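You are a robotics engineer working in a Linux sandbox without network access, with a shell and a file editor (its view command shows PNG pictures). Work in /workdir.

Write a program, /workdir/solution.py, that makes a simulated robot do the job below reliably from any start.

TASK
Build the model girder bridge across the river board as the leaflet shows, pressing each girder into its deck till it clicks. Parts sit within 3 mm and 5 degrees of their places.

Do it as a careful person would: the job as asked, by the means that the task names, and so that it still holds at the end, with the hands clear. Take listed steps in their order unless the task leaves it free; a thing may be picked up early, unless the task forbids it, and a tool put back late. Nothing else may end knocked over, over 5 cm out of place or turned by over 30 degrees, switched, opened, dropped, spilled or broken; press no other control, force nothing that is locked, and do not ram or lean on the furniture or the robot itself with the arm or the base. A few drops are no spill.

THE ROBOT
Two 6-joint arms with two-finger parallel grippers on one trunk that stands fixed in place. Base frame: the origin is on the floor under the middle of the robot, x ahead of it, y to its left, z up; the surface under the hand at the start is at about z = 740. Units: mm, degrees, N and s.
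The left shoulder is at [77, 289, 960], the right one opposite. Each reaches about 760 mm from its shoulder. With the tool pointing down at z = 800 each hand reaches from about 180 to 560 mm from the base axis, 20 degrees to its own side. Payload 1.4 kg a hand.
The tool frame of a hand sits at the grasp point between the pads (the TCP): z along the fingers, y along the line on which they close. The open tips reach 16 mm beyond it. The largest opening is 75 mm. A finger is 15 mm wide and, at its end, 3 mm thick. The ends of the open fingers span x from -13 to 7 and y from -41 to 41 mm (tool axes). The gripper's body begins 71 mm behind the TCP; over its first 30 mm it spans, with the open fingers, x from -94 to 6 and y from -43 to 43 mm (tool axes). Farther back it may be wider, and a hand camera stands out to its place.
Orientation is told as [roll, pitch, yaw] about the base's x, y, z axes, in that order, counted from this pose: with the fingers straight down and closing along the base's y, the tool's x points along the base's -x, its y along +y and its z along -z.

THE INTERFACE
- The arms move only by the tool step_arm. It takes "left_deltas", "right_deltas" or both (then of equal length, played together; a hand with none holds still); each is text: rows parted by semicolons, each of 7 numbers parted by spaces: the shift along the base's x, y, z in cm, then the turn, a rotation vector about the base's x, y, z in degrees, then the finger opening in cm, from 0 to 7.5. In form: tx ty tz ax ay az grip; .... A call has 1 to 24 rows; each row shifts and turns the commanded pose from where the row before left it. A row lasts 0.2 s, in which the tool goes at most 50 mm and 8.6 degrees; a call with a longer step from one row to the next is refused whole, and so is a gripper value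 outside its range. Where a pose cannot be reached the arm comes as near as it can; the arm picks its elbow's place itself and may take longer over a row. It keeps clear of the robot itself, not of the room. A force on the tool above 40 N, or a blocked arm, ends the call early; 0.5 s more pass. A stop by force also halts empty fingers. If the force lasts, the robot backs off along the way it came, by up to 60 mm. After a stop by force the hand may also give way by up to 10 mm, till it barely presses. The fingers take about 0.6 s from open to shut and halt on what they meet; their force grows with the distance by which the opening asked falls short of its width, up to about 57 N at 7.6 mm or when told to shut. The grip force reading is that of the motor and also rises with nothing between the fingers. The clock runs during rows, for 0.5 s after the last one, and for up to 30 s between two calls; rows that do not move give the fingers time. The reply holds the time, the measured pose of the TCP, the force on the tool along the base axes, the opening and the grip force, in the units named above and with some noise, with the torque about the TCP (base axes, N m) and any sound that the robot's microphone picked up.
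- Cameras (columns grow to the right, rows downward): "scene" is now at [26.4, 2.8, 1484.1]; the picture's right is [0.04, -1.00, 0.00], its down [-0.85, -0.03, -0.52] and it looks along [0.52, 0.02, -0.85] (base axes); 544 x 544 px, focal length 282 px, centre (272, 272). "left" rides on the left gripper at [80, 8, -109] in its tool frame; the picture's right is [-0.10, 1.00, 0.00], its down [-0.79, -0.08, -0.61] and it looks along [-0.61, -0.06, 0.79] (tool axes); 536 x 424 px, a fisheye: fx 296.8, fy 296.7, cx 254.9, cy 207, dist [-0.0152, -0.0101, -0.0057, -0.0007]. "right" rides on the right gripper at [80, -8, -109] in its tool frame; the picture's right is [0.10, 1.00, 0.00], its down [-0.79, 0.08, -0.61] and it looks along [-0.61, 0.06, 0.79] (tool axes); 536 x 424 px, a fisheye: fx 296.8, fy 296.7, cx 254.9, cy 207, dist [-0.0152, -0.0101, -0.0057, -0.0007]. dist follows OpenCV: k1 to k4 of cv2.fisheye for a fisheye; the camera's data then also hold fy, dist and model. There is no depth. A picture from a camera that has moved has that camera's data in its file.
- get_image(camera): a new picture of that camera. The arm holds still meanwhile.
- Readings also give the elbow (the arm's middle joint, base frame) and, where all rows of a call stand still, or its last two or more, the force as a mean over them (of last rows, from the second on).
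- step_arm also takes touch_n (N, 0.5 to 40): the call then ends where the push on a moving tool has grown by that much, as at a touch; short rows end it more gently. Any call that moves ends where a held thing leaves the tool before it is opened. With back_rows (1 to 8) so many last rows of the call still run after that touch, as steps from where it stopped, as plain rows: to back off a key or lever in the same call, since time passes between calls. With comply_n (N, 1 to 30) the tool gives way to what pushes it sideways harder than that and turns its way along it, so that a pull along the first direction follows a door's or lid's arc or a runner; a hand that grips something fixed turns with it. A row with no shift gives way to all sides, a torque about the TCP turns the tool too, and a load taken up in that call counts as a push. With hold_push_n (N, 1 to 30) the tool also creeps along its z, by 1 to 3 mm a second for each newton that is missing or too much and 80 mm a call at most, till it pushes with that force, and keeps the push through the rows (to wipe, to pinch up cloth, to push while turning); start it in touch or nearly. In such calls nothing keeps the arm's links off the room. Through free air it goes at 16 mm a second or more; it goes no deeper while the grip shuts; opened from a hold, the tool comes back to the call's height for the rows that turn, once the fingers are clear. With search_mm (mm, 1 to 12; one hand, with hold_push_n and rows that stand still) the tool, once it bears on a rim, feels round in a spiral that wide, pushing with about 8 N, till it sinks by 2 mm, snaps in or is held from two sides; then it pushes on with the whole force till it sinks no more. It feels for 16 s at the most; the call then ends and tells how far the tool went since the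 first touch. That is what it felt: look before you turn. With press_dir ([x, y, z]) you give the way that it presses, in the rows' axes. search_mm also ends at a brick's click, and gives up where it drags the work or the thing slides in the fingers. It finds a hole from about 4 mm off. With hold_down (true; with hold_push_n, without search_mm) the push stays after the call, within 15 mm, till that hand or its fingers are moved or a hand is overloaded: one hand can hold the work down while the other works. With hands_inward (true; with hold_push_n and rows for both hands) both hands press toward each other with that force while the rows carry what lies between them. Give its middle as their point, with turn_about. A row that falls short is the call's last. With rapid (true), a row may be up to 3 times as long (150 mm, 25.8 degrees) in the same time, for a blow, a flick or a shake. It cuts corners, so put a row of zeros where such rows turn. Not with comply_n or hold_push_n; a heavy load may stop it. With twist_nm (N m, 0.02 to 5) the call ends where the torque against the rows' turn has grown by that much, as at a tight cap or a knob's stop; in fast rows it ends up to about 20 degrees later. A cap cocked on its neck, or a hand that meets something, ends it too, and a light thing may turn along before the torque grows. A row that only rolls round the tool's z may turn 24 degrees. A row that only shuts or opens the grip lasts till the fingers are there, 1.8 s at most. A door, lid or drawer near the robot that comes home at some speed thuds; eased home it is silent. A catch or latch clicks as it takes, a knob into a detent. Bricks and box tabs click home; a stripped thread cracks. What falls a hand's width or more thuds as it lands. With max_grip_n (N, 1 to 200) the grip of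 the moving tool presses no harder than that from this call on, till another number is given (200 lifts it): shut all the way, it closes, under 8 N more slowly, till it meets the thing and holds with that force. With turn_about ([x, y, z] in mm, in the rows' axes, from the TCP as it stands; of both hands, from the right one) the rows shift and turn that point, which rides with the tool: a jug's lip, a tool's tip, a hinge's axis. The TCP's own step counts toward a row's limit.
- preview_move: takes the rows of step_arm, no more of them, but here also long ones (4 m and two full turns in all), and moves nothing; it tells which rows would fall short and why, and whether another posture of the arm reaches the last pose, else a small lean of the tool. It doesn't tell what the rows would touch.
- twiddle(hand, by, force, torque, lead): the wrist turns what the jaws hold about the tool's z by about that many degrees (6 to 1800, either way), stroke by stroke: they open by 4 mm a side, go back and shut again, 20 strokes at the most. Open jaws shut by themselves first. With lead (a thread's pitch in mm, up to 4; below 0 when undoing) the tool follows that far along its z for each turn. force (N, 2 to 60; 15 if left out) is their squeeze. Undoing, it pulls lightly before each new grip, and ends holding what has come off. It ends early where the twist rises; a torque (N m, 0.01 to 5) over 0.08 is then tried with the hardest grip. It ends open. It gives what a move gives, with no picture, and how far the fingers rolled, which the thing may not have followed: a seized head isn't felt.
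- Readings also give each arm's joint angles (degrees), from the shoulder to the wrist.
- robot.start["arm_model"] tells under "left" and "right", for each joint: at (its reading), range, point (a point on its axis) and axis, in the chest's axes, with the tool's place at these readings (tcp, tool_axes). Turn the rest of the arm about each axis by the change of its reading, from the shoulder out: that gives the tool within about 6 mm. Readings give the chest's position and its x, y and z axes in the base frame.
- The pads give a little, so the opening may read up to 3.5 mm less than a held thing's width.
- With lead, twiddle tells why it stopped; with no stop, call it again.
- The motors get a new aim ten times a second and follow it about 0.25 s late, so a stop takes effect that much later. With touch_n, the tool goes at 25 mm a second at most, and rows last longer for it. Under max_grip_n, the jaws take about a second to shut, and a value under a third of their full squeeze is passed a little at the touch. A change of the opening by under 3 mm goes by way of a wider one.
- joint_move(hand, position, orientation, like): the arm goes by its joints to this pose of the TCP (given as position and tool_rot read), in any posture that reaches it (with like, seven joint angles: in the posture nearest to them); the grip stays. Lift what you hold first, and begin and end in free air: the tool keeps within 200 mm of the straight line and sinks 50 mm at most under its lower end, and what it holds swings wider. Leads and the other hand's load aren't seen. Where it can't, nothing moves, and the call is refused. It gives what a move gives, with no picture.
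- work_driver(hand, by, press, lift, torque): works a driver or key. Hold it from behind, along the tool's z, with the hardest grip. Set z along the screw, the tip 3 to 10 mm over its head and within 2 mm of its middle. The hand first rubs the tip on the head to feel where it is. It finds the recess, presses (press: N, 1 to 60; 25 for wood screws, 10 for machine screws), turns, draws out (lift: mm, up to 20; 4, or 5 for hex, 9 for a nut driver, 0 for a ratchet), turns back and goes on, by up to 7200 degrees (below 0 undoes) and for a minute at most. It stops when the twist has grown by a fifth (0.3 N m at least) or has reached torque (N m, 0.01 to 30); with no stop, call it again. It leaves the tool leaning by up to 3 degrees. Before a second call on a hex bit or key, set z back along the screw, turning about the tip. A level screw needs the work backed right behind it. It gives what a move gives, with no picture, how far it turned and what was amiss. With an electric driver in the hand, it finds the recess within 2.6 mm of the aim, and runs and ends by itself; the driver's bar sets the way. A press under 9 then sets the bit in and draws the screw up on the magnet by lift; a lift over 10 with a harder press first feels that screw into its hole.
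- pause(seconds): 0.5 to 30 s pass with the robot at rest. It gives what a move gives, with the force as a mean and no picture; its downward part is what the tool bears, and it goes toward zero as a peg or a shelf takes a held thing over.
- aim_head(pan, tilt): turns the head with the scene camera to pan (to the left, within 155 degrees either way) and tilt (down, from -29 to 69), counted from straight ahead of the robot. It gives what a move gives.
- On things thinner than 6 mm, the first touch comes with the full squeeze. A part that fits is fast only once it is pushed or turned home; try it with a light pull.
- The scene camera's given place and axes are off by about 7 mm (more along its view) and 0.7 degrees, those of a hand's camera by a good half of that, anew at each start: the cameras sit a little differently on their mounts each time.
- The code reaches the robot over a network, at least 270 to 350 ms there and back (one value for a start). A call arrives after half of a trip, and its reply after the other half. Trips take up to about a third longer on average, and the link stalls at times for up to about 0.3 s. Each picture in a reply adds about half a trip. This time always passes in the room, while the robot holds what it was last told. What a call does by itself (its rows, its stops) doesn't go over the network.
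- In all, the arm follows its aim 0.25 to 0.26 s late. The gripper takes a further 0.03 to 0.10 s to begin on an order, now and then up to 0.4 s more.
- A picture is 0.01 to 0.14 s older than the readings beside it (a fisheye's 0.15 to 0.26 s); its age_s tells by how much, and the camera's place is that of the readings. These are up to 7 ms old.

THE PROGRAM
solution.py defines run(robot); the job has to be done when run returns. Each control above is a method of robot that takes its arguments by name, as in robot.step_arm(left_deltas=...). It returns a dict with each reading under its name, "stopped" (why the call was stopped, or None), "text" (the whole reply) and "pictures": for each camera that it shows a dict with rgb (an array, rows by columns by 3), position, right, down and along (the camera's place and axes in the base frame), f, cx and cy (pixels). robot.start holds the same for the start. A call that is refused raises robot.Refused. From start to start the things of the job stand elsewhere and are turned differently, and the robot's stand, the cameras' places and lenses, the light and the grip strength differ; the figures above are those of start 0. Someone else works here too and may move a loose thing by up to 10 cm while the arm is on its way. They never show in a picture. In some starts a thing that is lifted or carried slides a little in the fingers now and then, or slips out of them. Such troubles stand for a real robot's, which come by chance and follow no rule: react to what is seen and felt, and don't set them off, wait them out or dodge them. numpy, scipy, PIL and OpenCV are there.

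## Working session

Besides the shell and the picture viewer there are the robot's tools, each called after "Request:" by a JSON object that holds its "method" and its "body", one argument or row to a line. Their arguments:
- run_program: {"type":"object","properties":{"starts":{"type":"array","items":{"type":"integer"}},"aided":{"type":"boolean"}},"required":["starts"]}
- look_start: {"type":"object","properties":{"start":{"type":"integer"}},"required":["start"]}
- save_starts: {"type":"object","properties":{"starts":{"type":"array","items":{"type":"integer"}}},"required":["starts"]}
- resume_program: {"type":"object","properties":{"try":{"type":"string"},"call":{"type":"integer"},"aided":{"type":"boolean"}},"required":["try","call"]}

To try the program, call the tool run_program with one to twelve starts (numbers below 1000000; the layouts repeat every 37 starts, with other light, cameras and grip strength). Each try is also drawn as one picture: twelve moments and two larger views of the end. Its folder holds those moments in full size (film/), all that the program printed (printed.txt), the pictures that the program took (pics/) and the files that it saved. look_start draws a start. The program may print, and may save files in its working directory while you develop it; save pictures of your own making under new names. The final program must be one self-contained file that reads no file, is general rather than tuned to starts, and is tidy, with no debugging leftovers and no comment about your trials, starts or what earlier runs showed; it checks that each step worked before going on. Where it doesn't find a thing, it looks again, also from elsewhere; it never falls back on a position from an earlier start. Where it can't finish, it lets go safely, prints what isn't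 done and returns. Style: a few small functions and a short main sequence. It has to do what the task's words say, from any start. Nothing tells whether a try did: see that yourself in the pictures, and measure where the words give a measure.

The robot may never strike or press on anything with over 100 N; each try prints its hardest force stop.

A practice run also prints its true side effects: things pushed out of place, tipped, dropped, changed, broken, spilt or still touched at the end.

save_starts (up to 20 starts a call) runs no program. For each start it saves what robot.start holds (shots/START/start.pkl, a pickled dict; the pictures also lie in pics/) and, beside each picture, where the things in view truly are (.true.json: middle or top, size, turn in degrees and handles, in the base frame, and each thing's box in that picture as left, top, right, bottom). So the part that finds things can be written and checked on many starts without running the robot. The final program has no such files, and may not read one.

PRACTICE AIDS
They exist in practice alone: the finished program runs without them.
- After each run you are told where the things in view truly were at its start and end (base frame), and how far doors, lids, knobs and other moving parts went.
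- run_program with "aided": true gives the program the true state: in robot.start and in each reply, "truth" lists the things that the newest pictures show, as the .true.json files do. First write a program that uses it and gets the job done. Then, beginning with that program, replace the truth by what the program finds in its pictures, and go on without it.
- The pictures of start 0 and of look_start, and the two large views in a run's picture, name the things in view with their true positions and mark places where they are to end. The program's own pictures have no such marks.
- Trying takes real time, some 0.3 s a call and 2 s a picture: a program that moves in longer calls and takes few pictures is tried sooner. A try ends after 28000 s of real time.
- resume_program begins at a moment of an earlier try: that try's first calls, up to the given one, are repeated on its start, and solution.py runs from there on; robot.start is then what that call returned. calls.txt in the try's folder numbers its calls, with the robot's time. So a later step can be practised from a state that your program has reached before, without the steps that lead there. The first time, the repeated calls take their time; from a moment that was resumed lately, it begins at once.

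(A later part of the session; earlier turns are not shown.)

View /workdir/v/a.png

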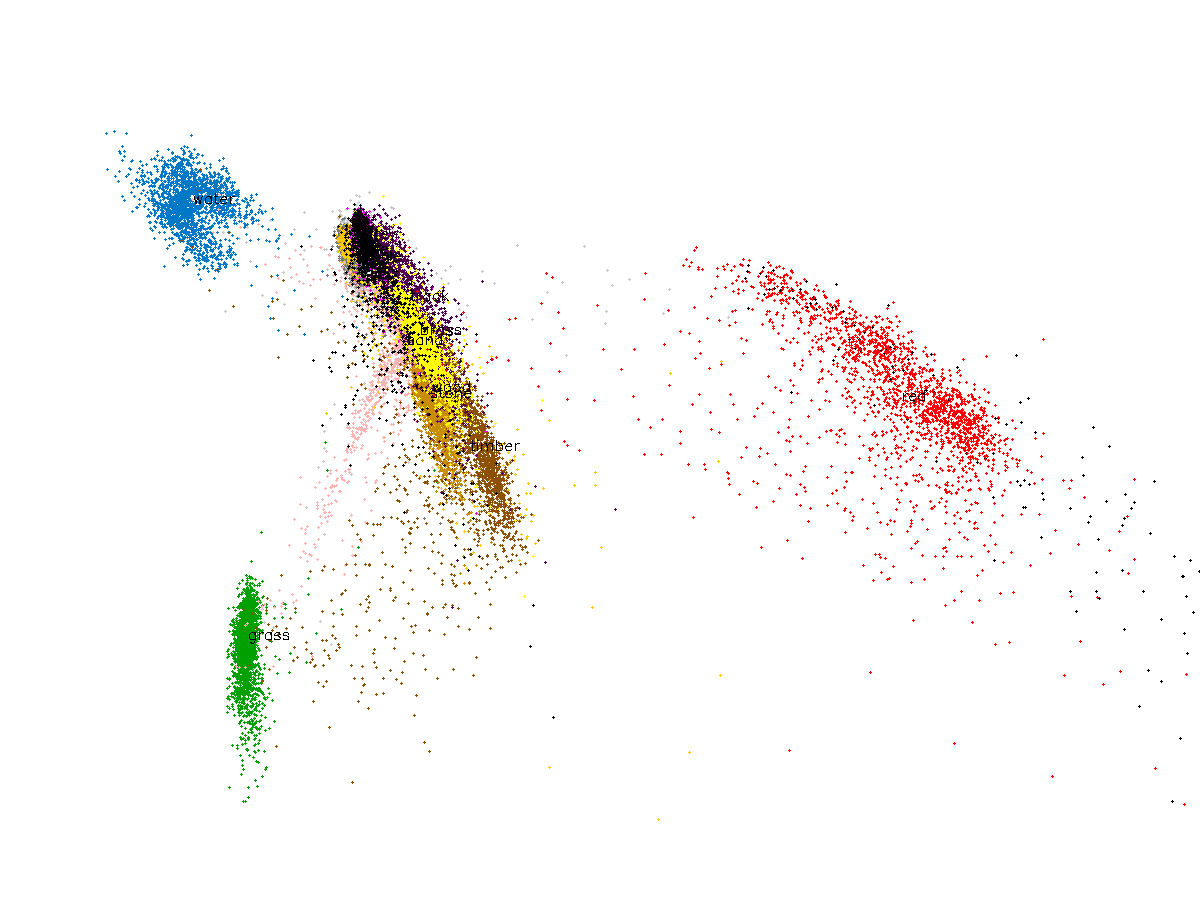

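```bash
cd /workdir; ls; ls src dev runs; wc -l src/*.py; cat build.sh; cat src/10_geometry.py src/20_shapes.py
```

```text
build.sh
crop.py
dev
pics
runs
shots
solution.py
src
start0
v
dev:
D9.pkl
T9.pkl
T9b.pkl
cal.py
cal2.py
cal3.py
cal4.py
col.pkl
col.py
core.py
d2.py
d3.py
d4.py
dim2.py
dims.py
edge.py
exlib.py
f1.py
f2.py
f3.py
f4.py
f5.py
f6.py
fing.py
hooks.py
kin.py
kin0.py
lay.py
left.pkl
m.py
mont.py
off.py
reach.py
right.pkl
riv.npy
t1.py
t2.py
vis0.py
vis1.py

runs:
002_start1
004_start4
005_start4
006_start0
007_start5
008_start5
009_start18
010_start18
011_start18
012_start1
012_start13
012_start17
012_start24
012_start27
012_start3
012_start30
012_start9

src:
10_geometry.py
20_shapes.py
30_pictures.py
40_filter.py
50_arms.py
60_site.py
65_seeing.py
90_job.py
   84 src/10_geometry.py
  208 src/20_shapes.py
  128 src/30_pictures.py
  137 src/40_filter.py
  172 src/50_arms.py
   92 src/60_site.py
   95 src/65_seeing.py
   27 src/90_job.py
  943 total
#!/bin/bash
# ./build.sh         -> final solution.py ; ./build.sh dev [extra.py] -> with hooks
cd /workdir
python - "$@" <<'PY'
import sys,glob
src='\n\n'.join(open(f).read().rstrip('\n')+'\n' for f in sorted(glob.glob('src/*.py')))
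open('dev/core.py','w').write(src)
if len(sys.argv)>1:
    src+='\n\n'+open('dev/hooks.py').read()
    for f in sys.argv[2:]: src+='\n\n'+open(f).read()
open('solution.py','w').write(src)
PY
"""Builds the model girder bridge.

One filter holds the places of all parts and the errors of both arms and all cameras; every picture refines it by
matching the edges of the parts' known shapes. Lengths are in mm, angles in degrees. The frame of a part has x across
the bridge, y along it and z up from the middle of its foot.
"""
import itertools
from functools import lru_cache

import cv2
import numpy as np
from numpy.linalg import inv, norm
from scipy.linalg import block_diag
from scipy.ndimage import gaussian_filter1d
from scipy.spatial import ConvexHull
from scipy.spatial.transform import Rotation

TABLE = 740.
SIGNS = (-1, 1)
DOWN = np.diag([-1., 1, -1])
RANDOM = np.random.default_rng(0)


class Trouble(Exception):
    """A step did not work."""


# ---------------------------------------------------------------- geometry

def spin(axes, angles):
    return Rotation.from_euler(axes, angles, degrees=True).as_matrix()


def pose(shift=(0, 0, 0), turn=np.eye(3)):
    """A pose as a 4 x 4 matrix, or a stack of them."""
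    result = np.zeros(np.broadcast_shapes(np.shape(shift)[:-1], turn.shape[:-2]) + (4, 4))
    result[..., :3, :3], result[..., :3, 3], result[..., 3, 3] = turn, shift, 1
    return result


def flat(x, y, z, yaw=0):
    return pose((x, y, z), spin('z', yaw))


def raised(place, height):
    return pose((0, 0, height)) @ place


def carry(place, points):
    return np.asarray(points, float) @ place[:3, :3].T + place[:3, 3]


def unit(vectors):
    return vectors / (norm(vectors, axis=-1, keepdims=True) + 1e-12)


def yaw_of(place):
    return np.degrees(np.arctan2(place[1, 0], place[0, 0]))


def twist(change):
    return pose(change[:3], Rotation.from_rotvec(change[3:], degrees=True).as_matrix())


def gap(start, end):
    """The shift and the rotation vector, in the outer axes, that lead from one pose to the other."""
    turn = Rotation.from_matrix(end[:3, :3] @ start[:3, :3].T).as_rotvec(degrees=True)
    return np.r_[end[:3, 3] - start[:3, 3], turn]


def backed(tool, way):
    return tool @ pose((0, 0, -way))


def grid(*values):
    return np.array(list(itertools.product(*values)), float)


def adjoint(place):
    """Turns a small motion in a frame's own axes into one about the outer origin."""
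    turn = place[:3, :3]
    return np.block([[turn, np.radians(np.cross(place[:3, 3], turn.T)).T], [np.zeros((3, 3)), turn]])


# ---------------------------------------------------------------- shapes

# Per material, measured against the table top: log red/green, log blue/green, log brightness and log texture,
# first their means and then their spreads.
MATERIALS = {
    'other': (0, 0, -.3, -3.5, .4, .4, .9, 1.2),
    'table': (0, 0, 0, -4.5, .03, .04, .4, .6),
    'wood': (.16, -.27, 0, -4.3, .05, .09, .4, .6),
    'grass': (-.2, -.58, -.5, -3.3, .07, .14, .4, .7),
    'water': (-.33, .08, -.7, -4.2, .12, .08, .5, .7),
    'sand': (.11, -.13, -.15, -3.3, .04, .07, .3, .7),
    'timber': (.27, -.35, -.45, -3, .08, .12, .5, .8),
    'stone': (.16, -.28, -.3, -2.9, .05, .09, .5, .5),
    'grey': (.02, .02, -.27, -3.8, .03, .04, .35, .8),
    'track': (.06, -.03, -.7, -2.2, .08, .08, .4, .5),
    'brass': (.13, -.2, 0, -2, .07, .12, .4, .6),
    'hole': (.1, -.05, -1.3, -2, .3, .2, .6, .7),
    'red': (.95, -.17, -.6, -3, .22, .1, .5, .9),
    'black': (.03, .03, -1.1, -3.8, .12, .12, .45, .8),
}
PAINT = {name: number for number, name in enumerate(MATERIALS)}
COLOURS = np.array(list(MATERIALS.values()), np.float32)


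class Solid:
    """A convex piece of a body."""

    def __init__(self, corners, side, top=None):
        self.corners = corners = np.array(corners, float)
        hull = ConvexHull(corners)
        self.planes = hull.equations[np.unique(hull.equations.round(4) + 0., axis=0, return_index=True)[1]]
        touch = np.abs(corners @ self.planes[:, :3].T + self.planes[:, 3]) < 1e-3
        self.edges = [corners[[i, j]] for i, j in itertools.combinations(hull.vertices, 2)
                      if (touch[i] & touch[j]).sum() > 1]
        self.paint = np.where(self.planes[:, 2] > .99, PAINT[top or side], PAINT[side])
        self.triangles = corners[hull.simplices]
        self.low, self.high = corners.min(0), corners.max(0)
        self.middle, self.radius = (self.low + self.high) / 2, norm(self.high - self.low) / 2


def prism(outline, low, high, *paints):
    return Solid([(x, y, z) for x, y in outline for z in (low, high)], *paints)


def block(x, y, width, length, low, high, *paints):
    return prism([(x + i * width / 2, y + j * length / 2) for i in SIGNS for j in SIGNS], low, high, *paints)


def bar(start, end, width):
    side = unit(np.subtract(end, start)) @ [[0, 1], [-1, 0]] * width / 2
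    return [start + side, start - side, end + side, end - side]


def ring(x, y, radius):
    return [(x + radius * np.cos(a), y + radius * np.sin(a)) for a in np.radians(np.arange(0, 360, 45))]


def peg(x, y, z, height=9):
    levels = (3, 0), (3, height - 3), (1.6, height)
    return Solid([(*point, z + rise) for radius, rise in levels for point in ring(x, y, radius)], 'timber')


def masonry(length, width, height, cap):
    return [block(0, 0, length - 1.8, width - 1.8, 0, height - cap, 'stone'),
            block(0, 0, length, width, height - cap, height, 'grey')]


def river_shape():
    def strip(xs, sign, inner, outer, paint):
        shore = [(x, sign * y - 5.2 * np.sin(x / 20.2) * (y < 230)) for x in xs for y in (inner, outer)]
        return prism(shore, 19.99, 20.01, paint)

    cuts = np.linspace(-75, 75, 11)
    bands = (140.2, 152.5, 'sand'), (152.5, 230, 'grass')
    return ([block(0, 0, 150, 460, 1.4, 20, 'timber', 'water')]
            + [strip(xs, sign, *band) for xs in zip(cuts, cuts[1:]) for sign in SIGNS for band in bands]
            + [peg(22 * i, 182.6 * j, 20, 10) for i in SIGNS for j in (-1, 0, 1)])


def abutment_shape():
    return masonry(76, 40, 56, 3) + [block(0, 11.5, 74.2, 15, 56, 66, 'stone'), peg(0, -6.5, 56)]


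def footing_shape():
    points = [prism([(37.1 * i, 20), (37.1 * i, -20), (58 * i, 0)], 0, 17, 'stone') for i in SIGNS]
    return masonry(76, 42, 20, 2) + points + [peg(22 * i, 0, 20) for i in SIGNS]


def pier_shape():
    return masonry(68, 34, 36, 2) + [peg(0, 8.7 * i, 36) for i in SIGNS]


def deck_shape():
    return ([block(0, 0, 58, 183, 0, 10, 'grey'), block(0, 0, 30, 181, 10, 12, 'track')]
            + [block(23.6 * i, 55 * j, 5.6, 14.6, 9.99, 10.01, 'hole') for i in SIGNS for j in SIGNS]
            + [block(8.85 * i, 0, 1.3, 182, 12.5, 15, 'brass') for i in SIGNS])


def girder_shape():
    def strut(foot, head):
        return Solid([(x, y, z) for y, z in bar((foot, 10.8), (head, 67.4), 4.4) for x in (-2, 2)], 'red')

    struts = (78.3, 52.5), (26, 51.7), (26.3, .3)
    return ([block(0, 0, 5, 170, 8, 14, 'red'), block(0, 0, 5, 107.4, 62, 73, 'red')]
            + [block(0, 55 * i, 5, 14, 0, 8, 'red') for i in SIGNS]
            + [block(0, 42 * i, 2.7, 2.7, 73, 80, 'red') for i in SIGNS]
            + [strut(foot * i, head * i) for foot, head in struts for i in SIGNS])


def bracing_shape():
    return ([block(23.65 * i, 0, 10.7, 100, 0, 8, 'red') for i in SIGNS]
            + [prism(ring(23.6 * i, 42 * j, 2.3), 7.99, 8.01, 'hole') for i in SIGNS for j in SIGNS]
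            + [block(0, y, 36.6, 5.8, 1, 7, 'red') for y in (-47.1, 0, 47.1)]
            + [prism(bar((-18.3 * i, 1.8 * j), (18.3 * i, 45.5 * j), 3), 4, 5.5, 'red') for i in SIGNS for j in SIGNS])


def rack_shape():
    rails = [block(x + 5 * i, 0, 3, 80, 6, 20.5, 'wood') for x in (-75, -25, 25, 75) for i in SIGNS]
    return [block(0, 0, 199, 189, 0, 6, 'wood')] + rails


@lru_cache
def hand_shape(opening):
    """A hand in the tool frame. Fingers are told by cross sections: z, x of the back, y of the inner and outer face."""
    sections = ((16, -5.1, 0, 1.1), (10, -12.1, 0, 2.6), (-12, -29.2, .4, 6.5), (-25, -40.4, 1.1, 11.9),
                (-50, -52, 2.2, 22.2), (-70, -52, 2.6, 23))

    def corners(sign, z, back, inner, outer):
        outline = (6.5, inner), (6.5, outer), (back, inner), ((back + 6.5) / 2, .75 * outer + .25 * inner)
        return [(x, sign * (opening / 2 + y), z) for x, y in outline]

    return ([Solid(corners(sign, *a) + corners(sign, *b), 'black')
             for a, b in zip(sections, sections[1:]) for sign in SIGNS]
            + [block(x, 0, 36, 94, -105, -68, 'black') for x in (-80, -44, -8)]
            + [block(-44, 0, 80, 94, -200, -105, 'black'), block(82, 0, 40, 54, -137, -95, 'black')])


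def edge_points(solids, spacing):
    """Points along all edges, and the step from each to the next."""
    points, steps = [], []
    for start, end in (edge for solid in solids for edge in solid.edges):
        count = int(norm(end - start) / spacing + .3)
        points += [start + (end - start) * (i + .5) / count for i in range(count)]
        steps += [(end - start) / max(count, 1)] * count
    return np.array(points), np.array(steps)


def face_points(solids, count=400):
    """Random points on the outer faces: place, normal times area, and material."""
    corners = np.concatenate([solid.triangles for solid in solids])
    areas = np.cross(corners[:, 1] - corners[:, 0], corners[:, 2] - corners[:, 0]) / 2
    owners = np.repeat(solids, [len(solid.triangles) for solid in solids])
    chosen = RANDOM.choice(len(corners), count, p=norm(areas, axis=1) / norm(areas, axis=1).sum())
    points = (RANDOM.dirichlet((1, 1, 1), count)[:, None] @ corners[chosen])[:, 0]
    faces = [(solid.planes @ np.r_[point, 1]).argmax() for solid, point in zip(owners[chosen], points)]
    normals = np.array([solid.planes[face, :3] for solid, face in zip(owners[chosen], faces)])
    paint = np.array([solid.paint[face] for solid, face in zip(owners[chosen], faces)])
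    outside = np.c_[points + .005 * normals, np.ones(count)].T
    free = np.min([(solid.planes @ outside).max(0) for solid in solids], 0) > 0
    return points[free], normals[free] * norm(areas, axis=1).sum() / count, paint[free]


def distance(points, solids):
    """How far points lie outside the solids, up to 30 mm."""
    result = np.full(points.shape[:-1], 30.)
    low, high = np.min([solid.low for solid in solids], 0), np.max([solid.high for solid in solids], 0)
    near = ((points > low - 30) & (points < high + 30)).all(-1)
    if near.any():
        points = np.c_[points[near], np.ones(near.sum())].T
        result[near] = np.min([(solid.planes @ points).max(0) for solid in solids if solid.high[2] - solid.low[2] > .1], 0)
    return np.minimum(result, 30)


def hand_skin():
    """Points all over the shut hand, and how each moves as the hand opens."""
    fingers, rest = hand_shape(0)[:10], hand_shape(0)[10:]
    finger = np.vstack([edge_points(fingers[1::2], 12)[0]] + [solid.corners for solid in fingers[1::2]])
    finger = np.unique(finger, axis=0)
    rest = np.unique(np.vstack([edge_points(rest, 22)[0]] + [solid.corners for solid in rest]), axis=0)
    jaws = np.repeat([.5, -.5, 0], [len(finger), len(finger), len(rest)])
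    return np.vstack([finger, finger * (1, -1, 1), rest]), np.outer(jaws, (0, 1, 0))


HAND_SKIN, HAND_JAWS = hand_skin()


def cast(eye, rays, bodies):
    """Where rays first meet the bodies: distance, material and the face's normal."""
    depth, paint, normal = np.full(len(rays), 1e9), np.zeros(len(rays), int), np.zeros((len(rays), 3))
    for body in bodies:
        place = body.pose()
        origin, ways = carry(inv(place), eye), rays @ place[:3, :3]
        for solid in body.solids:
            toward = solid.middle - origin
            outside = toward @ toward - solid.radius ** 2
            near = np.flatnonzero(ways @ toward > (np.sqrt(outside) if outside > 0 else -1e9))
            if len(near):
                rate = ways[near] @ solid.planes[:, :3].T + 1e-12
                reach = -(solid.planes @ np.r_[origin, 1]) / rate
                entries = np.where(rate < 0, reach, -1e9)
                entry, face = entries.max(1), entries.argmax(1)
                hit = (entry > 0) & (entry < np.where(rate > 0, reach, 1e9).min(1)) & (entry < depth[near])
                near, face = near[hit], face[hit]
                depth[near], paint[near] = entry[hit], solid.paint[face]
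                normal[near] = solid.planes[face, :3] @ place[:3, :3].T
    return depth, paint, normal
```

```bash
cd /workdir; cat src/30_pictures.py src/40_filter.py
```

```text
# ---------------------------------------------------------------- pictures

def camera_pose(picture):
    axes = np.array([picture['right'], picture['down'], picture['along']]).T
    return pose(picture['position'], Rotation.from_matrix(axes).as_matrix())


def sample(image, pixels):
    pixels = pixels.astype(np.float32)
    return cv2.remap(image, pixels[..., 0], pixels[..., 1], cv2.INTER_LINEAR, borderMode=cv2.BORDER_REPLICATE)


def likeness(colours, paint):
    """From 0 to 1: how well colours suit a material."""
    model = COLOURS[paint]
    return (1 + (((colours[..., :3] - model[..., :3]) / model[..., 4:7]) ** 2).sum(-1) / 6) ** -2.5


class View:
    """A picture with its lens, the place of its camera and its colours as measured against the table top."""

    def __init__(self, picture, camera, covers=()):
        self.lens, self.camera, self.place = picture, camera, camera.pose()
        self.centre = np.array([picture['cx'], picture['cy']])
        self.focal = np.array([picture['f'], picture.get('fy', picture['f'])])
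        self.bend = [*picture['dist'][::-1], 1] if 'dist' in picture else None
        self.rgb = cv2.GaussianBlur(picture['rgb'].astype(np.float32), (0, 0), .6)
        self.hidden = self.blind_spots(covers)
        logs, bright = np.log(self.rgb + 3), np.log(self.rgb.mean(2) + 3)
        grain = cv2.GaussianBlur(np.abs(bright - cv2.medianBlur(bright, 5)), (0, 0), 2.5)
        self.colours = np.dstack([logs[..., 0] - logs[..., 1], logs[..., 2] - logs[..., 1], bright, np.log(grain + 1e-3)])
        camera.tint = self.table_tint() if camera.tint is None else camera.tint
        self.colours -= np.float32([*camera.tint, np.percentile(bright[~self.hidden], 70), 0])

    def blind_spots(self, covers):
        """The pixels outside the lens's circle or behind the given solids of the camera's own hand."""
        hidden = np.zeros(self.rgb.shape[:2], np.uint8)
        hidden[[0, -1]] = hidden[:, [0, -1]] = 1
        hidden[cv2.blur(self.rgb.max(2), (3, 3)) < 6] = 1
        for solid in covers:
            outline = self.pixels(carry(inv(self.camera.local), solid.corners))
            cv2.fillConvexPoly(hidden, cv2.convexHull(outline.round().astype(np.int32)), 1)
        if self.bend:
            hidden[int(self.pixels(carry(inv(self.camera.local), (6.5, 0, -52)))[1]):] = 1
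        return cv2.dilate(hidden, np.ones((7, 7), np.uint8)) > 0

    def table_tint(self):
        """The commonest colour where the picture shows the table top."""
        rows, columns = np.nonzero(~self.hidden & (self.colours[..., 2] > 4.2) & (self.colours[..., 2] < 5.5))
        x, y, _ = self.ground(np.c_[columns, rows], TABLE).T
        tints = cv2.blur(self.colours, (3, 3))[rows, columns, :2][(x > 330) & (x < 750) & (np.abs(y) < 650)]
        counts, reds, blues = np.histogram2d(*tints.T, bins=80, range=[(-.2, .3), (-.35, .2)])
        red, blue = np.unravel_index(cv2.GaussianBlur(counts, (0, 0), 2).argmax(), counts.shape)
        return np.median(tints[norm(tints - (reds[red], blues[blue]), axis=1) < .04], axis=0)

    def pixels(self, points):
        """Projects points given in the camera's axes."""
        radius = np.hypot(points[..., :1], points[..., 1:2]) + 1e-9
        if self.bend:
            angle = np.arctan2(radius, points[..., 2:])
            scale = angle * np.polyval(self.bend, np.minimum(angle, 1.3) ** 2) / radius
        else:
            scale = 1 / np.maximum(points[..., 2:], 1e-3)
        return self.centre + self.focal * scale * points[..., :2]

    def project(self, points):
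        return self.pixels(carry(inv(self.place), points))

    def rays(self, pixels):
        offset = (pixels - self.centre) / self.focal
        angle = radius = norm(offset, axis=-1, keepdims=True) + 1e-9
        for _ in range(8):
            angle = radius / np.polyval(self.bend, np.minimum(angle, 1.3) ** 2) if self.bend else np.arctan(radius)
        return np.concatenate([offset * np.sin(angle) / radius, np.cos(angle)], -1) @ self.place[:3, :3].T

    def ground(self, pixels, height):
        rays = self.rays(pixels)
        return self.place[:3, 3] + rays * (height - self.place[2, 3]) / np.minimum(rays[:, 2:], -1e-3)

    def index(self, pixels):
        column, row = np.moveaxis(np.clip(pixels + .5, 0, np.array(self.hidden.shape[::-1]) - 1).astype(int), -1, 0)
        return row, column

    def evidence(self, bodies):
        """Per pixel and material: the log odds of that material against any. The bodies' own pixels tell nothing."""
        deviation = (((self.colours[:, :, None] - COLOURS[:, :4]) / COLOURS[:, 4:]) ** 2).sum(-1)
        density = (1 + deviation / 6) ** -5 / COLOURS[:, 4:].prod(-1)
        blank = self.hidden.astype(np.uint8)
        for body in bodies:
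            for corners in (carry(body.pose(), solid.corners) for solid in body.solids if body.parent is not self.camera.parent):
                cv2.fillConvexPoly(blank, cv2.convexHull(self.project(corners).round().astype(np.int32)), 1)
        return np.where(blank[..., None], -.3, np.log(.1 + density / density.mean(-1, keepdims=True)))

    def outline(self, body, bodies):
        """The visible points of a body where two materials meet, with their normals in the picture and the materials."""
        place = body.pose()
        points = carry(place, body.points)
        pixels = self.project(points)
        along = self.project(points + .1 * body.steps @ place[:3, :3].T) - pixels
        thinned = np.arange(len(points)) * .618 % 1 < norm(along, axis=1) * 10 / 3
        keep = thinned & ~self.hidden[self.index(pixels)]
        points, pixels, normals = points[keep], pixels[keep], unit(along[keep]) @ [[0, 1], [-1, 0]]
        eye = self.place[:3, 3]
        depth, paint, _ = cast(eye, self.rays(np.vstack([pixels - .03 * normals, pixels + .03 * normals])), bodies)
        paint = paint.reshape(2, -1).T
        keep = (np.abs(depth.reshape(2, -1).min(0) - norm(points - eye, axis=1)) < .6) & (paint[:, 0] != paint[:, 1])
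        return points[keep], normals[keep], paint[keep]

    def edges(self, points, normals, paint, reach):
        """Along each normal, in half pixels: where edges lie, and how well each suits the expected materials."""
        offsets = np.arange(-reach - 3, reach + 3.1, .5)
        lines = self.project(points)[:, None] + offsets[:, None] * normals[:, None]
        aside = (normals @ [[0, 1.5], [-1.5, 0]])[:, None]
        left, middle, right = (sample(self.rgb, lines + i * aside) for i in (-1, 0, 1))
        mean = (left + middle + right) / 3
        across, along = (np.sqrt(g.mean(-1) ** 2 + 3 * ((g - g.mean(-1, keepdims=True)) ** 2).sum(-1))
                         for g in (np.gradient(mean, .5, axis=1), (right - left) / 3))
        before, after = np.roll(across, 1, 1), np.roll(across, -1, 1)
        peak = (across > before) & (across >= after) & ~self.hidden[self.index(lines)]
        offsets = offsets + peak * .25 * (after - before) / np.maximum(2 * across - before - after, 1e-6)
        sharp = across ** 2 / (across ** 2 + 2 * along ** 2 + (.02 * (mean.mean(-1) + 12)) ** 2)
        colours = (sample(self.colours, lines + .7 * aside) + sample(self.colours, lines - .7 * aside)) / 2
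        suits = [np.where(side > 0, likeness(colours, side), 1) for side in (paint[:, :1], paint[:, 1:])]
        proper, swapped = (np.prod([np.maximum(np.roll(suit, 3 * i, 1), np.roll(suit, 5 * i, 1))
                                    for suit, i in zip(suits, order)], axis=0) for order in ((1, -1), (-1, 1)))
        return offsets[:, 6:-6], (peak * sharp * proper / np.sqrt(proper + swapped + 1e-9))[:, 6:-6]


# ---------------------------------------------------------------- the filter

class Frame:
    """A pose that rides on a parent frame and is known to within some spread."""

    def __init__(self, world, parent, local, spread):
        self.world, self.parent, self.local = world, parent, local
        self.slot = np.arange(len(spread)) + len(world.cov)
        world.cov = block_diag(world.cov, np.diag(np.square(spread)))
        world.frames.append(self)

    def pose(self):
        return self.parent.pose() @ self.local if self.parent else self.local

    def motions(self):
        """How the frame moves with each of its own unknowns."""
        return adjoint(self.pose())

    def jacobian(self):
        result = self.parent.jacobian() if self.parent else np.zeros((6, len(self.world.cov)))
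        result[:, self.slot] += self.motions()
        return result

    def correct(self, change):
        self.local = self.local @ twist(change)

    def loosen(self, spread):
        self.world.cov[self.slot, self.slot] += np.square(spread)

    def attach(self, parent, spread, local=None):
        """Puts the frame on another parent: where it is, or at the given place."""
        if local is None:
            local = inv(parent.pose()) @ self.pose() if parent else self.pose()
        self.parent, self.local = parent, local
        self.world.cov[self.slot] = self.world.cov[:, self.slot] = 0
        self.loosen(spread)


class Camera(Frame):
    tint = None


class Body(Frame):
    """A thing with a shape. It counts in pictures and in plans once it is known."""

    def __init__(self, world, name, solids):
        super().__init__(world, None, np.eye(4), np.zeros(6))
        self.name, self.solids, self.known = name, solids, False
        self.points, self.steps = edge_points(solids, 2.5)


def rough_fit(slopes, strength, reach, prior):
    """A random search, from coarse to fine, for the change that brings most outline points onto edges."""
    some = RANDOM.permutation(len(slopes))[:300]
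    _, gains, ways = np.linalg.svd(slopes[some], full_matrices=False)
    ways, gains = ways[:9], gains[:9] / np.sqrt(len(some))
    slopes, prior = slopes[some] @ ways.T, ways @ prior
    mean, cov = np.zeros(len(ways)), np.diag(np.minimum(1, reach / 3 / (gains + 1e-9)) ** 2)
    for blur in np.geomspace(max(reach / 5, 1.2), 1.2, 6):
        tries = np.vstack([mean, RANDOM.multivariate_normal(mean, cov, 1200, method='cholesky')])
        reward = np.log(.15 + 5 * blur * gaussian_filter1d(strength[some], 2 * blur, axis=1, mode='constant'))
        at = np.clip(2 * (tries @ slopes.T + reach) + .5, 0, strength.shape[1] - 1).astype(int)
        score = .3 * reward[np.arange(len(some)), at].sum(1) - .5 * ((tries - prior) ** 2).sum(1)
        best = tries[np.argsort(-score)[:40]]
        mean, cov = best[:10].mean(0), 1.2 * np.cov(best.T) + .05 * cov
    return mean @ ways


def fine_fit(slopes, offsets, strength, reach, prior, change, fuzz):
    """Draws each outline point to the edges near it. Gives the change, its covariance and each point's support."""
    for window in np.geomspace(min(reach / 2, 3), max(reach / 8, .6), 6):
        pull = strength * np.exp(-.5 * ((offsets - (slopes @ change)[:, None]) / window) ** 2)
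        total = pull.sum(1) + 1e-12
        support = total / (total + .15)
        weighted = slopes.T * support / (4 * window ** 2 + fuzz ** 2)
        cov = inv(np.eye(len(prior)) + weighted @ slopes)
        change = cov @ (prior + weighted @ ((pull * offsets).sum(1) / total))
    return change, cov, support


class World:
    """All frames, and the joint covariance of their errors."""

    def __init__(self):
        self.frames, self.cov = [], np.zeros((0, 0))

    def bodies(self):
        return [frame for frame in self.frames if isinstance(frame, Body) and frame.known]

    def state(self):
        return self.cov.copy(), [(frame.parent, frame.local) for frame in self.frames]

    def restore(self, state):
        self.cov = state[0].copy()
        for frame, (parent, local) in zip(self.frames, state[1]):
            frame.parent, frame.local = parent, local

    def linearise(self, view, bodies):
        """The outline points of the bodies, and how they move across their edges with each unknown."""
        view.place, own, rows = view.camera.pose(), view.camera.jacobian(), []
        scene = list(dict.fromkeys(self.bodies() + bodies))
        for body in bodies:
            points, normals, paint = view.outline(body, scene)
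            pixels = view.project(points)
            slope = np.stack([((view.project(points + step) - pixels) * normals).sum(1) * 10 for step in .1 * np.eye(3)], 1)
            slopes = np.hstack([slope, np.radians(np.cross(points, slope))]) @ (body.jacobian() - own)
            rows.append((points, normals, paint, slopes, .25 * norm(slope, axis=1)))
        return [np.concatenate(column) for column in zip(*rows)]

    def match(self, view, bodies, least=.4):
        """Refines the filter by the bodies' edges in a view, if they fit well enough. Gives the share that fits."""
        before = self.state()
        values, vectors = np.linalg.eigh(self.cov)
        root = (vectors * np.sqrt(np.abs(values)))[:, values > 1e-7]
        prior, reach, quality = np.zeros(root.shape[1]), None, 0
        for _ in range(5):
            points, normals, paint, slopes, fuzz = self.linearise(view, bodies)
            if len(points) < 15:
                quality = 0
                break
            slopes = slopes @ root
            reach = reach or int(np.clip(2.5 * np.percentile(norm(slopes, axis=1), 80), 4, 60))
            offsets, strength = view.edges(points, normals, paint, reach)
            change = rough_fit(slopes, strength, reach, prior) if reach > 5 else np.zeros(len(prior))
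            change, cov, support = fine_fit(slopes, offsets, strength, reach, prior, change, fuzz)
            for frame in self.frames:
                frame.correct(root[frame.slot] @ change)
            prior, quality, self.cov = prior - change, support.mean(), root @ cov @ root.T
            if reach == 2:
                break
            reach = max(2, (reach + 2) // 3)
        if quality < least:
            self.restore(before)
        view.place = view.camera.pose()
        return quality
```

```bash
cd /workdir; cat src/50_arms.py src/60_site.py
```

```text
# ---------------------------------------------------------------- the arms

AXES = 'zyyyzx'
LINKS = (0, 0, 0), (20, 0, 0), (0, 0, 264), (245, 0, 60), (74, 0, 0), (0, 0, 0)
FLANGE = pose((166.3, 0, -44), spin('y', 90))
LIMITS = np.array([(-140, -80, -70, -86, -86, -116), (140, 110, 83, 86, 86, 116)])
STIFFNESS = np.array([5, 7, 7, .26, .27, .2]) * 1000
WOBBLE = np.array([.15, .2, .2, .35, .35, .35])


@lru_cache(64)
def chain(*joints):
    """The frames of the joints and of the tool, counted from the arm's foot."""
    frames = [np.eye(4)]
    for axis, link, angle in zip(AXES, LINKS, joints):
        frames.append(frames[-1] @ pose(link, spin(axis, angle)))
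    return frames[1:] + [frames[-1] @ FLANGE]


def solve(tools):
    """The joint angles for tool poses counted from the arm's foot. Out of reach, the elbow is straight."""
    row_x, row_y, row_z, _ = np.moveaxis(tools @ inv(FLANGE), (-2, -1), (0, 1))
    pan = np.arctan2(row_y[3], row_x[3])
    ahead, aside = np.cos(pan) * row_x + np.sin(pan) * row_y, np.cos(pan) * row_y - np.sin(pan) * row_x
    pitch = np.arctan2(-row_z[0], ahead[0])
    out, up = ahead[3] - 20 - 74 * np.cos(pitch), row_z[3] + 74 * np.sin(pitch)
    upper, fore = 264, np.hypot(245, 60)
    bend = np.arccos(np.clip((out ** 2 + up ** 2 - upper ** 2 - fore ** 2) / (2 * upper * fore), -1, 1))
    shoulder = np.arctan2(out, up) - np.arctan2(fore * np.sin(bend), upper + fore * np.cos(bend))
    elbow = bend - np.arctan2(245, 60)
    wrist = pitch - shoulder - elbow, np.arcsin(np.clip(aside[0], -1, 1)), np.arctan2(-aside[2], aside[1])
    return np.degrees(np.stack([pan, shoulder, elbow, *wrist], -1))


def clearance(points, bodies):
    """How far each set of points keeps from the table and from the bodies, up to 30 mm."""
    result = np.minimum(points[..., 2] - TABLE, 30)
    for body in bodies:
        result = np.minimum(result, distance(carry(inv(body.pose()), points), body.solids))
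    return result.min(-1)


def hand_points(tools, opening):
    """Points all over the hand, for each of the tool poses."""
    return (HAND_SKIN + HAND_JAWS * np.reshape(opening, (-1, 1, 1))) @ tools[:, :3, :3].mT + tools[:, None, :3, 3]


class Arm(Frame):
    """The true pose of a hand: the joint readings plus the errors of the arm's mount and of its joints."""

    def __init__(self, world, robot, name, side):
        self.robot, self.name, self.side = robot, name, side
        self.foot = pose((60, 300 * side, 960))
        mount = Frame(world, None, self.foot, (4, 4, 4, 1.2, 1.2, 1.2))
        super().__init__(world, mount, np.zeros(18), np.r_[[2] * 6, WOBBLE, [.6] * 6])
        self.hand, self.held = Body(world, name + ' hand', hand_shape(75)), None
        self.hand.attach(self, 0, local=np.eye(4))
        self.hand.known = True
        self.joints = None
        self.read(robot.start)
        self.rest, self.opening = self.joints, 75
        self.bracket = inv(self.foot @ chain(*self.joints)[-1]) @ camera_pose(robot.start['pictures'][name])
        self.camera = Camera(world, self, self.bracket, (3, 3, 4, .4, .4, .4))

    @staticmethod
    def blend(joints):
        """How the unknowns add up to each joint's error: a fixed part, a wandering one and one that goes with the roll."""
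        roll = np.radians(joints[5])
        return np.hstack([np.eye(6), np.eye(6), np.kron([np.sin(roll), np.cos(roll)], np.eye(6)[:, 3:])])

    def frames(self):
        return self.parent.pose() @ chain(*self.joints + self.blend(self.joints) @ self.local)

    def pose(self):
        return self.frames()[-1]

    def screws(self):
        return np.array([adjoint(frame)[:, 3 + 'xyz'.index(axis)] for frame, axis in zip(self.frames(), AXES)]).T

    def motions(self):
        return self.screws() @ self.blend(self.joints)

    def correct(self, change):
        self.local = self.local + change

    def note(self, reading):
        """Takes in a read tool pose. The farther the joints have gone, the less of their wandering is known."""
        joints = solve(inv(self.foot) @ reading)
        if self.joints is not None:
            travel = np.abs(joints - self.joints)
            kept, slot, cov = np.exp(-(travel + travel.mean()) / 20), self.slot[6:12], self.world.cov
            self.local = self.local * np.r_[np.ones(6), kept, np.ones(6)]
            cov[slot] *= kept[:, None]
            cov[:, slot] *= kept
            cov[slot, slot] += (1 - kept ** 2) * WOBBLE ** 2
        self.joints = joints

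    def read(self, reply):
        self.note(pose(reply[self.name + '_position'], spin('xyz', reply[self.name + '_tool_rot']) @ DOWN))
        self.width, self.force = reply[self.name + '_grip_width'], np.array(reply[self.name + '_ft_force'])
        self.hand.solids = hand_shape(round(self.width))

    def joints_for(self, tools):
        """The joint readings at which the tool truly has these poses."""
        joints = solve(inv(self.parent.pose()) @ tools)
        roll = np.radians(joints[..., 5:])
        fixed, wandering, sine, cosine = np.split(self.local, (6, 12, 15))
        return joints - fixed - wandering - np.sin(roll) * np.r_[0, 0, 0, sine] - np.cos(roll) * np.r_[0, 0, 0, cosine]

    def margin(self, tools):
        joints = self.joints_for(tools)
        return np.minimum(joints - LIMITS[0], LIMITS[1] - joints).min(-1)

    def play(self, way, **options):
        """Sends the command along a list of joint angles. Gives the replies' text."""
        tools = [chain(*joints)[-1] for joints in [self.rest, *way, way[-1]]]
        rows = [' '.join(f'{value:.4f}' for value in np.r_[gap(a, b), self.opening] / (10, 10, 10, 1, 1, 1, 10))
                for a, b in zip(tools, tools[1:])]
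        self.rest, text = way[-1], ''
        for first in range(0, len(rows), 24):
            reply = self.robot.step_arm(**{self.name + '_deltas': ';'.join(rows[first:first + 24])}, **options)
            self.read(reply)
            text += reply['text']
            if reply['stopped']:
                self.rest = self.joints
                raise Trouble(f'the {self.name} arm was stopped: {reply["stopped"]}')
        return text

    def way(self, goal, count, arch=0):
        """Joint angles that ease from the present command to the goal, with the shoulder raised on the way."""
        phase = np.pi * np.arange(1, count + 1)[:, None] / count
        return self.rest + (goal - self.rest) * (1 - np.cos(phase)) / 2 - arch * np.sin(phase) * np.eye(6)[1]

    def go(self, goal, arch=0, pace=40):
        tools = [chain(*joints)[-1] for joints in self.way(goal, 20, arch)]
        steps = norm(np.reshape([gap(a, b) for a, b in zip(tools, tools[1:])], (-1, 2, 3)), axis=2) / (pace, 7.5)
        return self.play(self.way(goal, int(21 * steps.max()) + 1, arch))

    def move(self, tool, within=2, pace=20):
        """A short move through free air, repeated against sag and friction till the fingertips are there."""
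        for _ in range(5):
            self.go(self.joints_for(tool), pace=pace)
            self.rest = self.joints
            miss = gap(self.pose(), tool)
            if norm(miss[:3]) + .7 * norm(miss[3:]) < within:
                break

    def swing(self, tool):
        """A long move, in an arch high enough to clear everything."""
        goal = self.joints_for(tool)
        others = self.world.obstacles() + [b for b in self.world.bodies() if isinstance(b.parent, Arm) and b.parent is not self]
        load = carry(self.held.local, self.held.points[::3]) if self.held else np.zeros((1, 3))
        lowest = min(norm(gap(self.pose(), tool)[:3]) / 40, 8)

        def room(arch):
            errors = self.blend(goal) @ self.local
            tools = self.parent.pose() @ np.array([chain(*joints + errors)[-1] for joints in self.way(goal, 24, arch)])
            points = np.hstack([hand_points(tools, self.width), [carry(each, load) for each in tools]])
            rooms, share = clearance(points, others), np.linspace(0, 1, 24)
            return min((rooms - np.minimum(22, np.minimum(rooms[0] + 100 * share, rooms[-1] + 100 - 100 * share))).min(), -2)

        self.go(goal, max(lowest + np.array([0, 5, 10, 17, 25]), key=room))
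        self.rest = self.joints

    def grip(self, opening):
        self.opening = min(opening, 75)
        self.play([self.rest] * 4)

    def strain(self, point, force):
        """How far the joints give way under a force that the hand exerts at a point."""
        screws = self.screws()
        return (np.degrees(screws[:3].T) + np.cross(screws[3:].T, point)) @ force / STIFFNESS
# ---------------------------------------------------------------- the parts and how they can be held

PAD = np.array([-2, 0, 8])
ACROSS, ALONG, UPRIGHT = spin('z', 90), np.eye(3), spin('x', 90)
STANDING = [np.eye(4)]


def on_sides(axis, rise):
    return [pose((0, 0, rise), spin(axis, 90 * sign)) for sign in SIGNS]


def peg_pinches(x, y, z):
    return [((x, y, z + 12.5), spin('z', yaw), 6, 6) for yaw in range(0, 180, 30)]


def pinches(closing, width, cost, xs, ys, zs):
    """Places for the pads: the point between them, the turn that takes y to their line, the width and a cost."""
    return [(point, closing, width, cost + norm(point[:2]) / 30) for point in grid(xs, ys, zs)]


class Kind:
    """A sort of part: its shape, how it can lie, how deep it goes onto its seat and all the ways to hold it."""

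    def __init__(self, name, solids, rests, depth, firm, loose=(), turns=(0, 180)):
        self.name, self.solids, self.rests, self.depth, self.turns = name, solids, rests, depth, turns
        angles = grid(range(0, 360, 10), (0, 180))
        every = [*firm, *loose]
        tools = np.vstack([pose(point, closing @ spin('yz', angles)) @ pose(-PAD) for point, closing, *_ in every])
        widths, costs = np.repeat([pinch[2:] for pinch in every], len(angles), axis=0).T
        openings = np.minimum(widths + 14, 75)
        skin = hand_points(tools, openings)
        free = distance(skin, solids).min(1) > .7
        self.grasps, self.widths, self.openings, self.costs = tools[free], widths[free], openings[free], costs[free]
        self.firm = np.flatnonzero(free) < len(firm) * len(angles)
        skin = np.hstack([skin[free], hand_points(backed(self.grasps, 50), self.openings)])
        reaches = (skin @ unit(np.delete(grid(*[(-1, 0, 1)] * 3), 13, 0)).T).max(1)
        self.clash = (reaches[:, None] + reaches[:, ::-1]).min(-1) > -8


def kit():
    """The kinds of things, by name."""
    kinds = [
        Kind('river board', river_shape(), STANDING, 0, peg_pinches(-22, 0, 20)),
        Kind('rack', rack_shape(), STANDING, 0, pinches(ACROSS, 13, 0, [-75], [0], [20])),
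        Kind('abutment', abutment_shape(), STANDING + on_sides('x', 20), 10,
             pinches(ALONG, 40, 0, (-22, 0, 22), [0], [42]),
             pinches(UPRIGHT, 56, 1, (-24, 24), [-10], [28]) + pinches(UPRIGHT, 66, 1, (-24, 24), [13], [33])
             + peg_pinches(0, -6.5, 56), turns=[0]),
        Kind('footing', footing_shape(), STANDING, 10, pinches(ALONG, 42, 0, (-20, 0, 20), [0], [15]),
             peg_pinches(-22, 0, 20) + peg_pinches(22, 0, 20)),
        Kind('pier', pier_shape(), STANDING + on_sides('x', 17), 9, pinches(ALONG, 34, 0, (-18, 0, 18), [0], [25]),
             pinches(UPRIGHT, 36, 1, (-22, 22), [0], [18]) + peg_pinches(0, -8.7, 36) + peg_pinches(0, 8.7, 36)),
        Kind('deck', deck_shape(), STANDING, 9, pinches(ACROSS, 58, 0, [0], (-55, -15, 15, 55), [12.5])),
        Kind('girder', girder_shape(), STANDING + on_sides('y', 2.5), 8,
             pinches(ACROSS, 5, 0, [0], (-26, 0, 26), [67]) + pinches(UPRIGHT, 11, 0, [0], (-26, 26), [67.5]),
             pinches(UPRIGHT, 65, 1, (-9.5, 9.5), (-20, 20), [40.5])),
        Kind('bracing', bracing_shape(), STANDING, 8, pinches(ACROSS, 58, 0, [0], (-25, 0, 25), [11]))]
    return {kind.name: kind for kind in kinds}


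class Part(Body):
    def __init__(self, world, kind):
        super().__init__(world, kind.name, kind.solids)
        self.kind, self.grasp, self.seated = kind, None, False

    def group(self):
        """The part with all that rides on it."""
        return [self] + [body for body in self.world.bodies() if body.parent is self]


class Site(World):
    """The robot and the kit on the table."""

    def __init__(self, robot):
        super().__init__()
        self.robot = robot
        self.arms = [Arm(self, robot, 'right', -1), Arm(self, robot, 'left', 1)]
        self.head = Camera(self, Frame(self, None, np.eye(4), np.zeros(6)), np.eye(4), (5, 5, 8, .5, .5, .5))
        counts = {'abutment': 2, 'deck': 2, 'girder': 4, 'bracing': 2}
        self.parts = {name: [Part(self, kind) for _ in range(counts.get(name, 1))] for name, kind in kit().items()}
        (self.river,), (self.rack,) = self.parts['river board'], self.parts['rack']
        self.stand = Body(self, 'stand', [block(0, 0, 344, 880, 790, 890, 'black')]
                          + [block(60, 300 * side, 130, 130, 890, 990, 'black') for side in SIGNS])
        self.leaflet = Body(self, 'leaflet', [block(220, 0, 200, 460, 0, 300, 'other')])
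        self.leaflet.local, self.home = flat(700, 0, TABLE), None

    def arm_at(self, y):
        return self.arms[int(y > 0)]

    def obstacles(self, part=None):
        resting = [body for body in self.bodies() if body is not part and not isinstance(body.parent, Arm)]
        return resting + [self.stand, self.leaflet]
```

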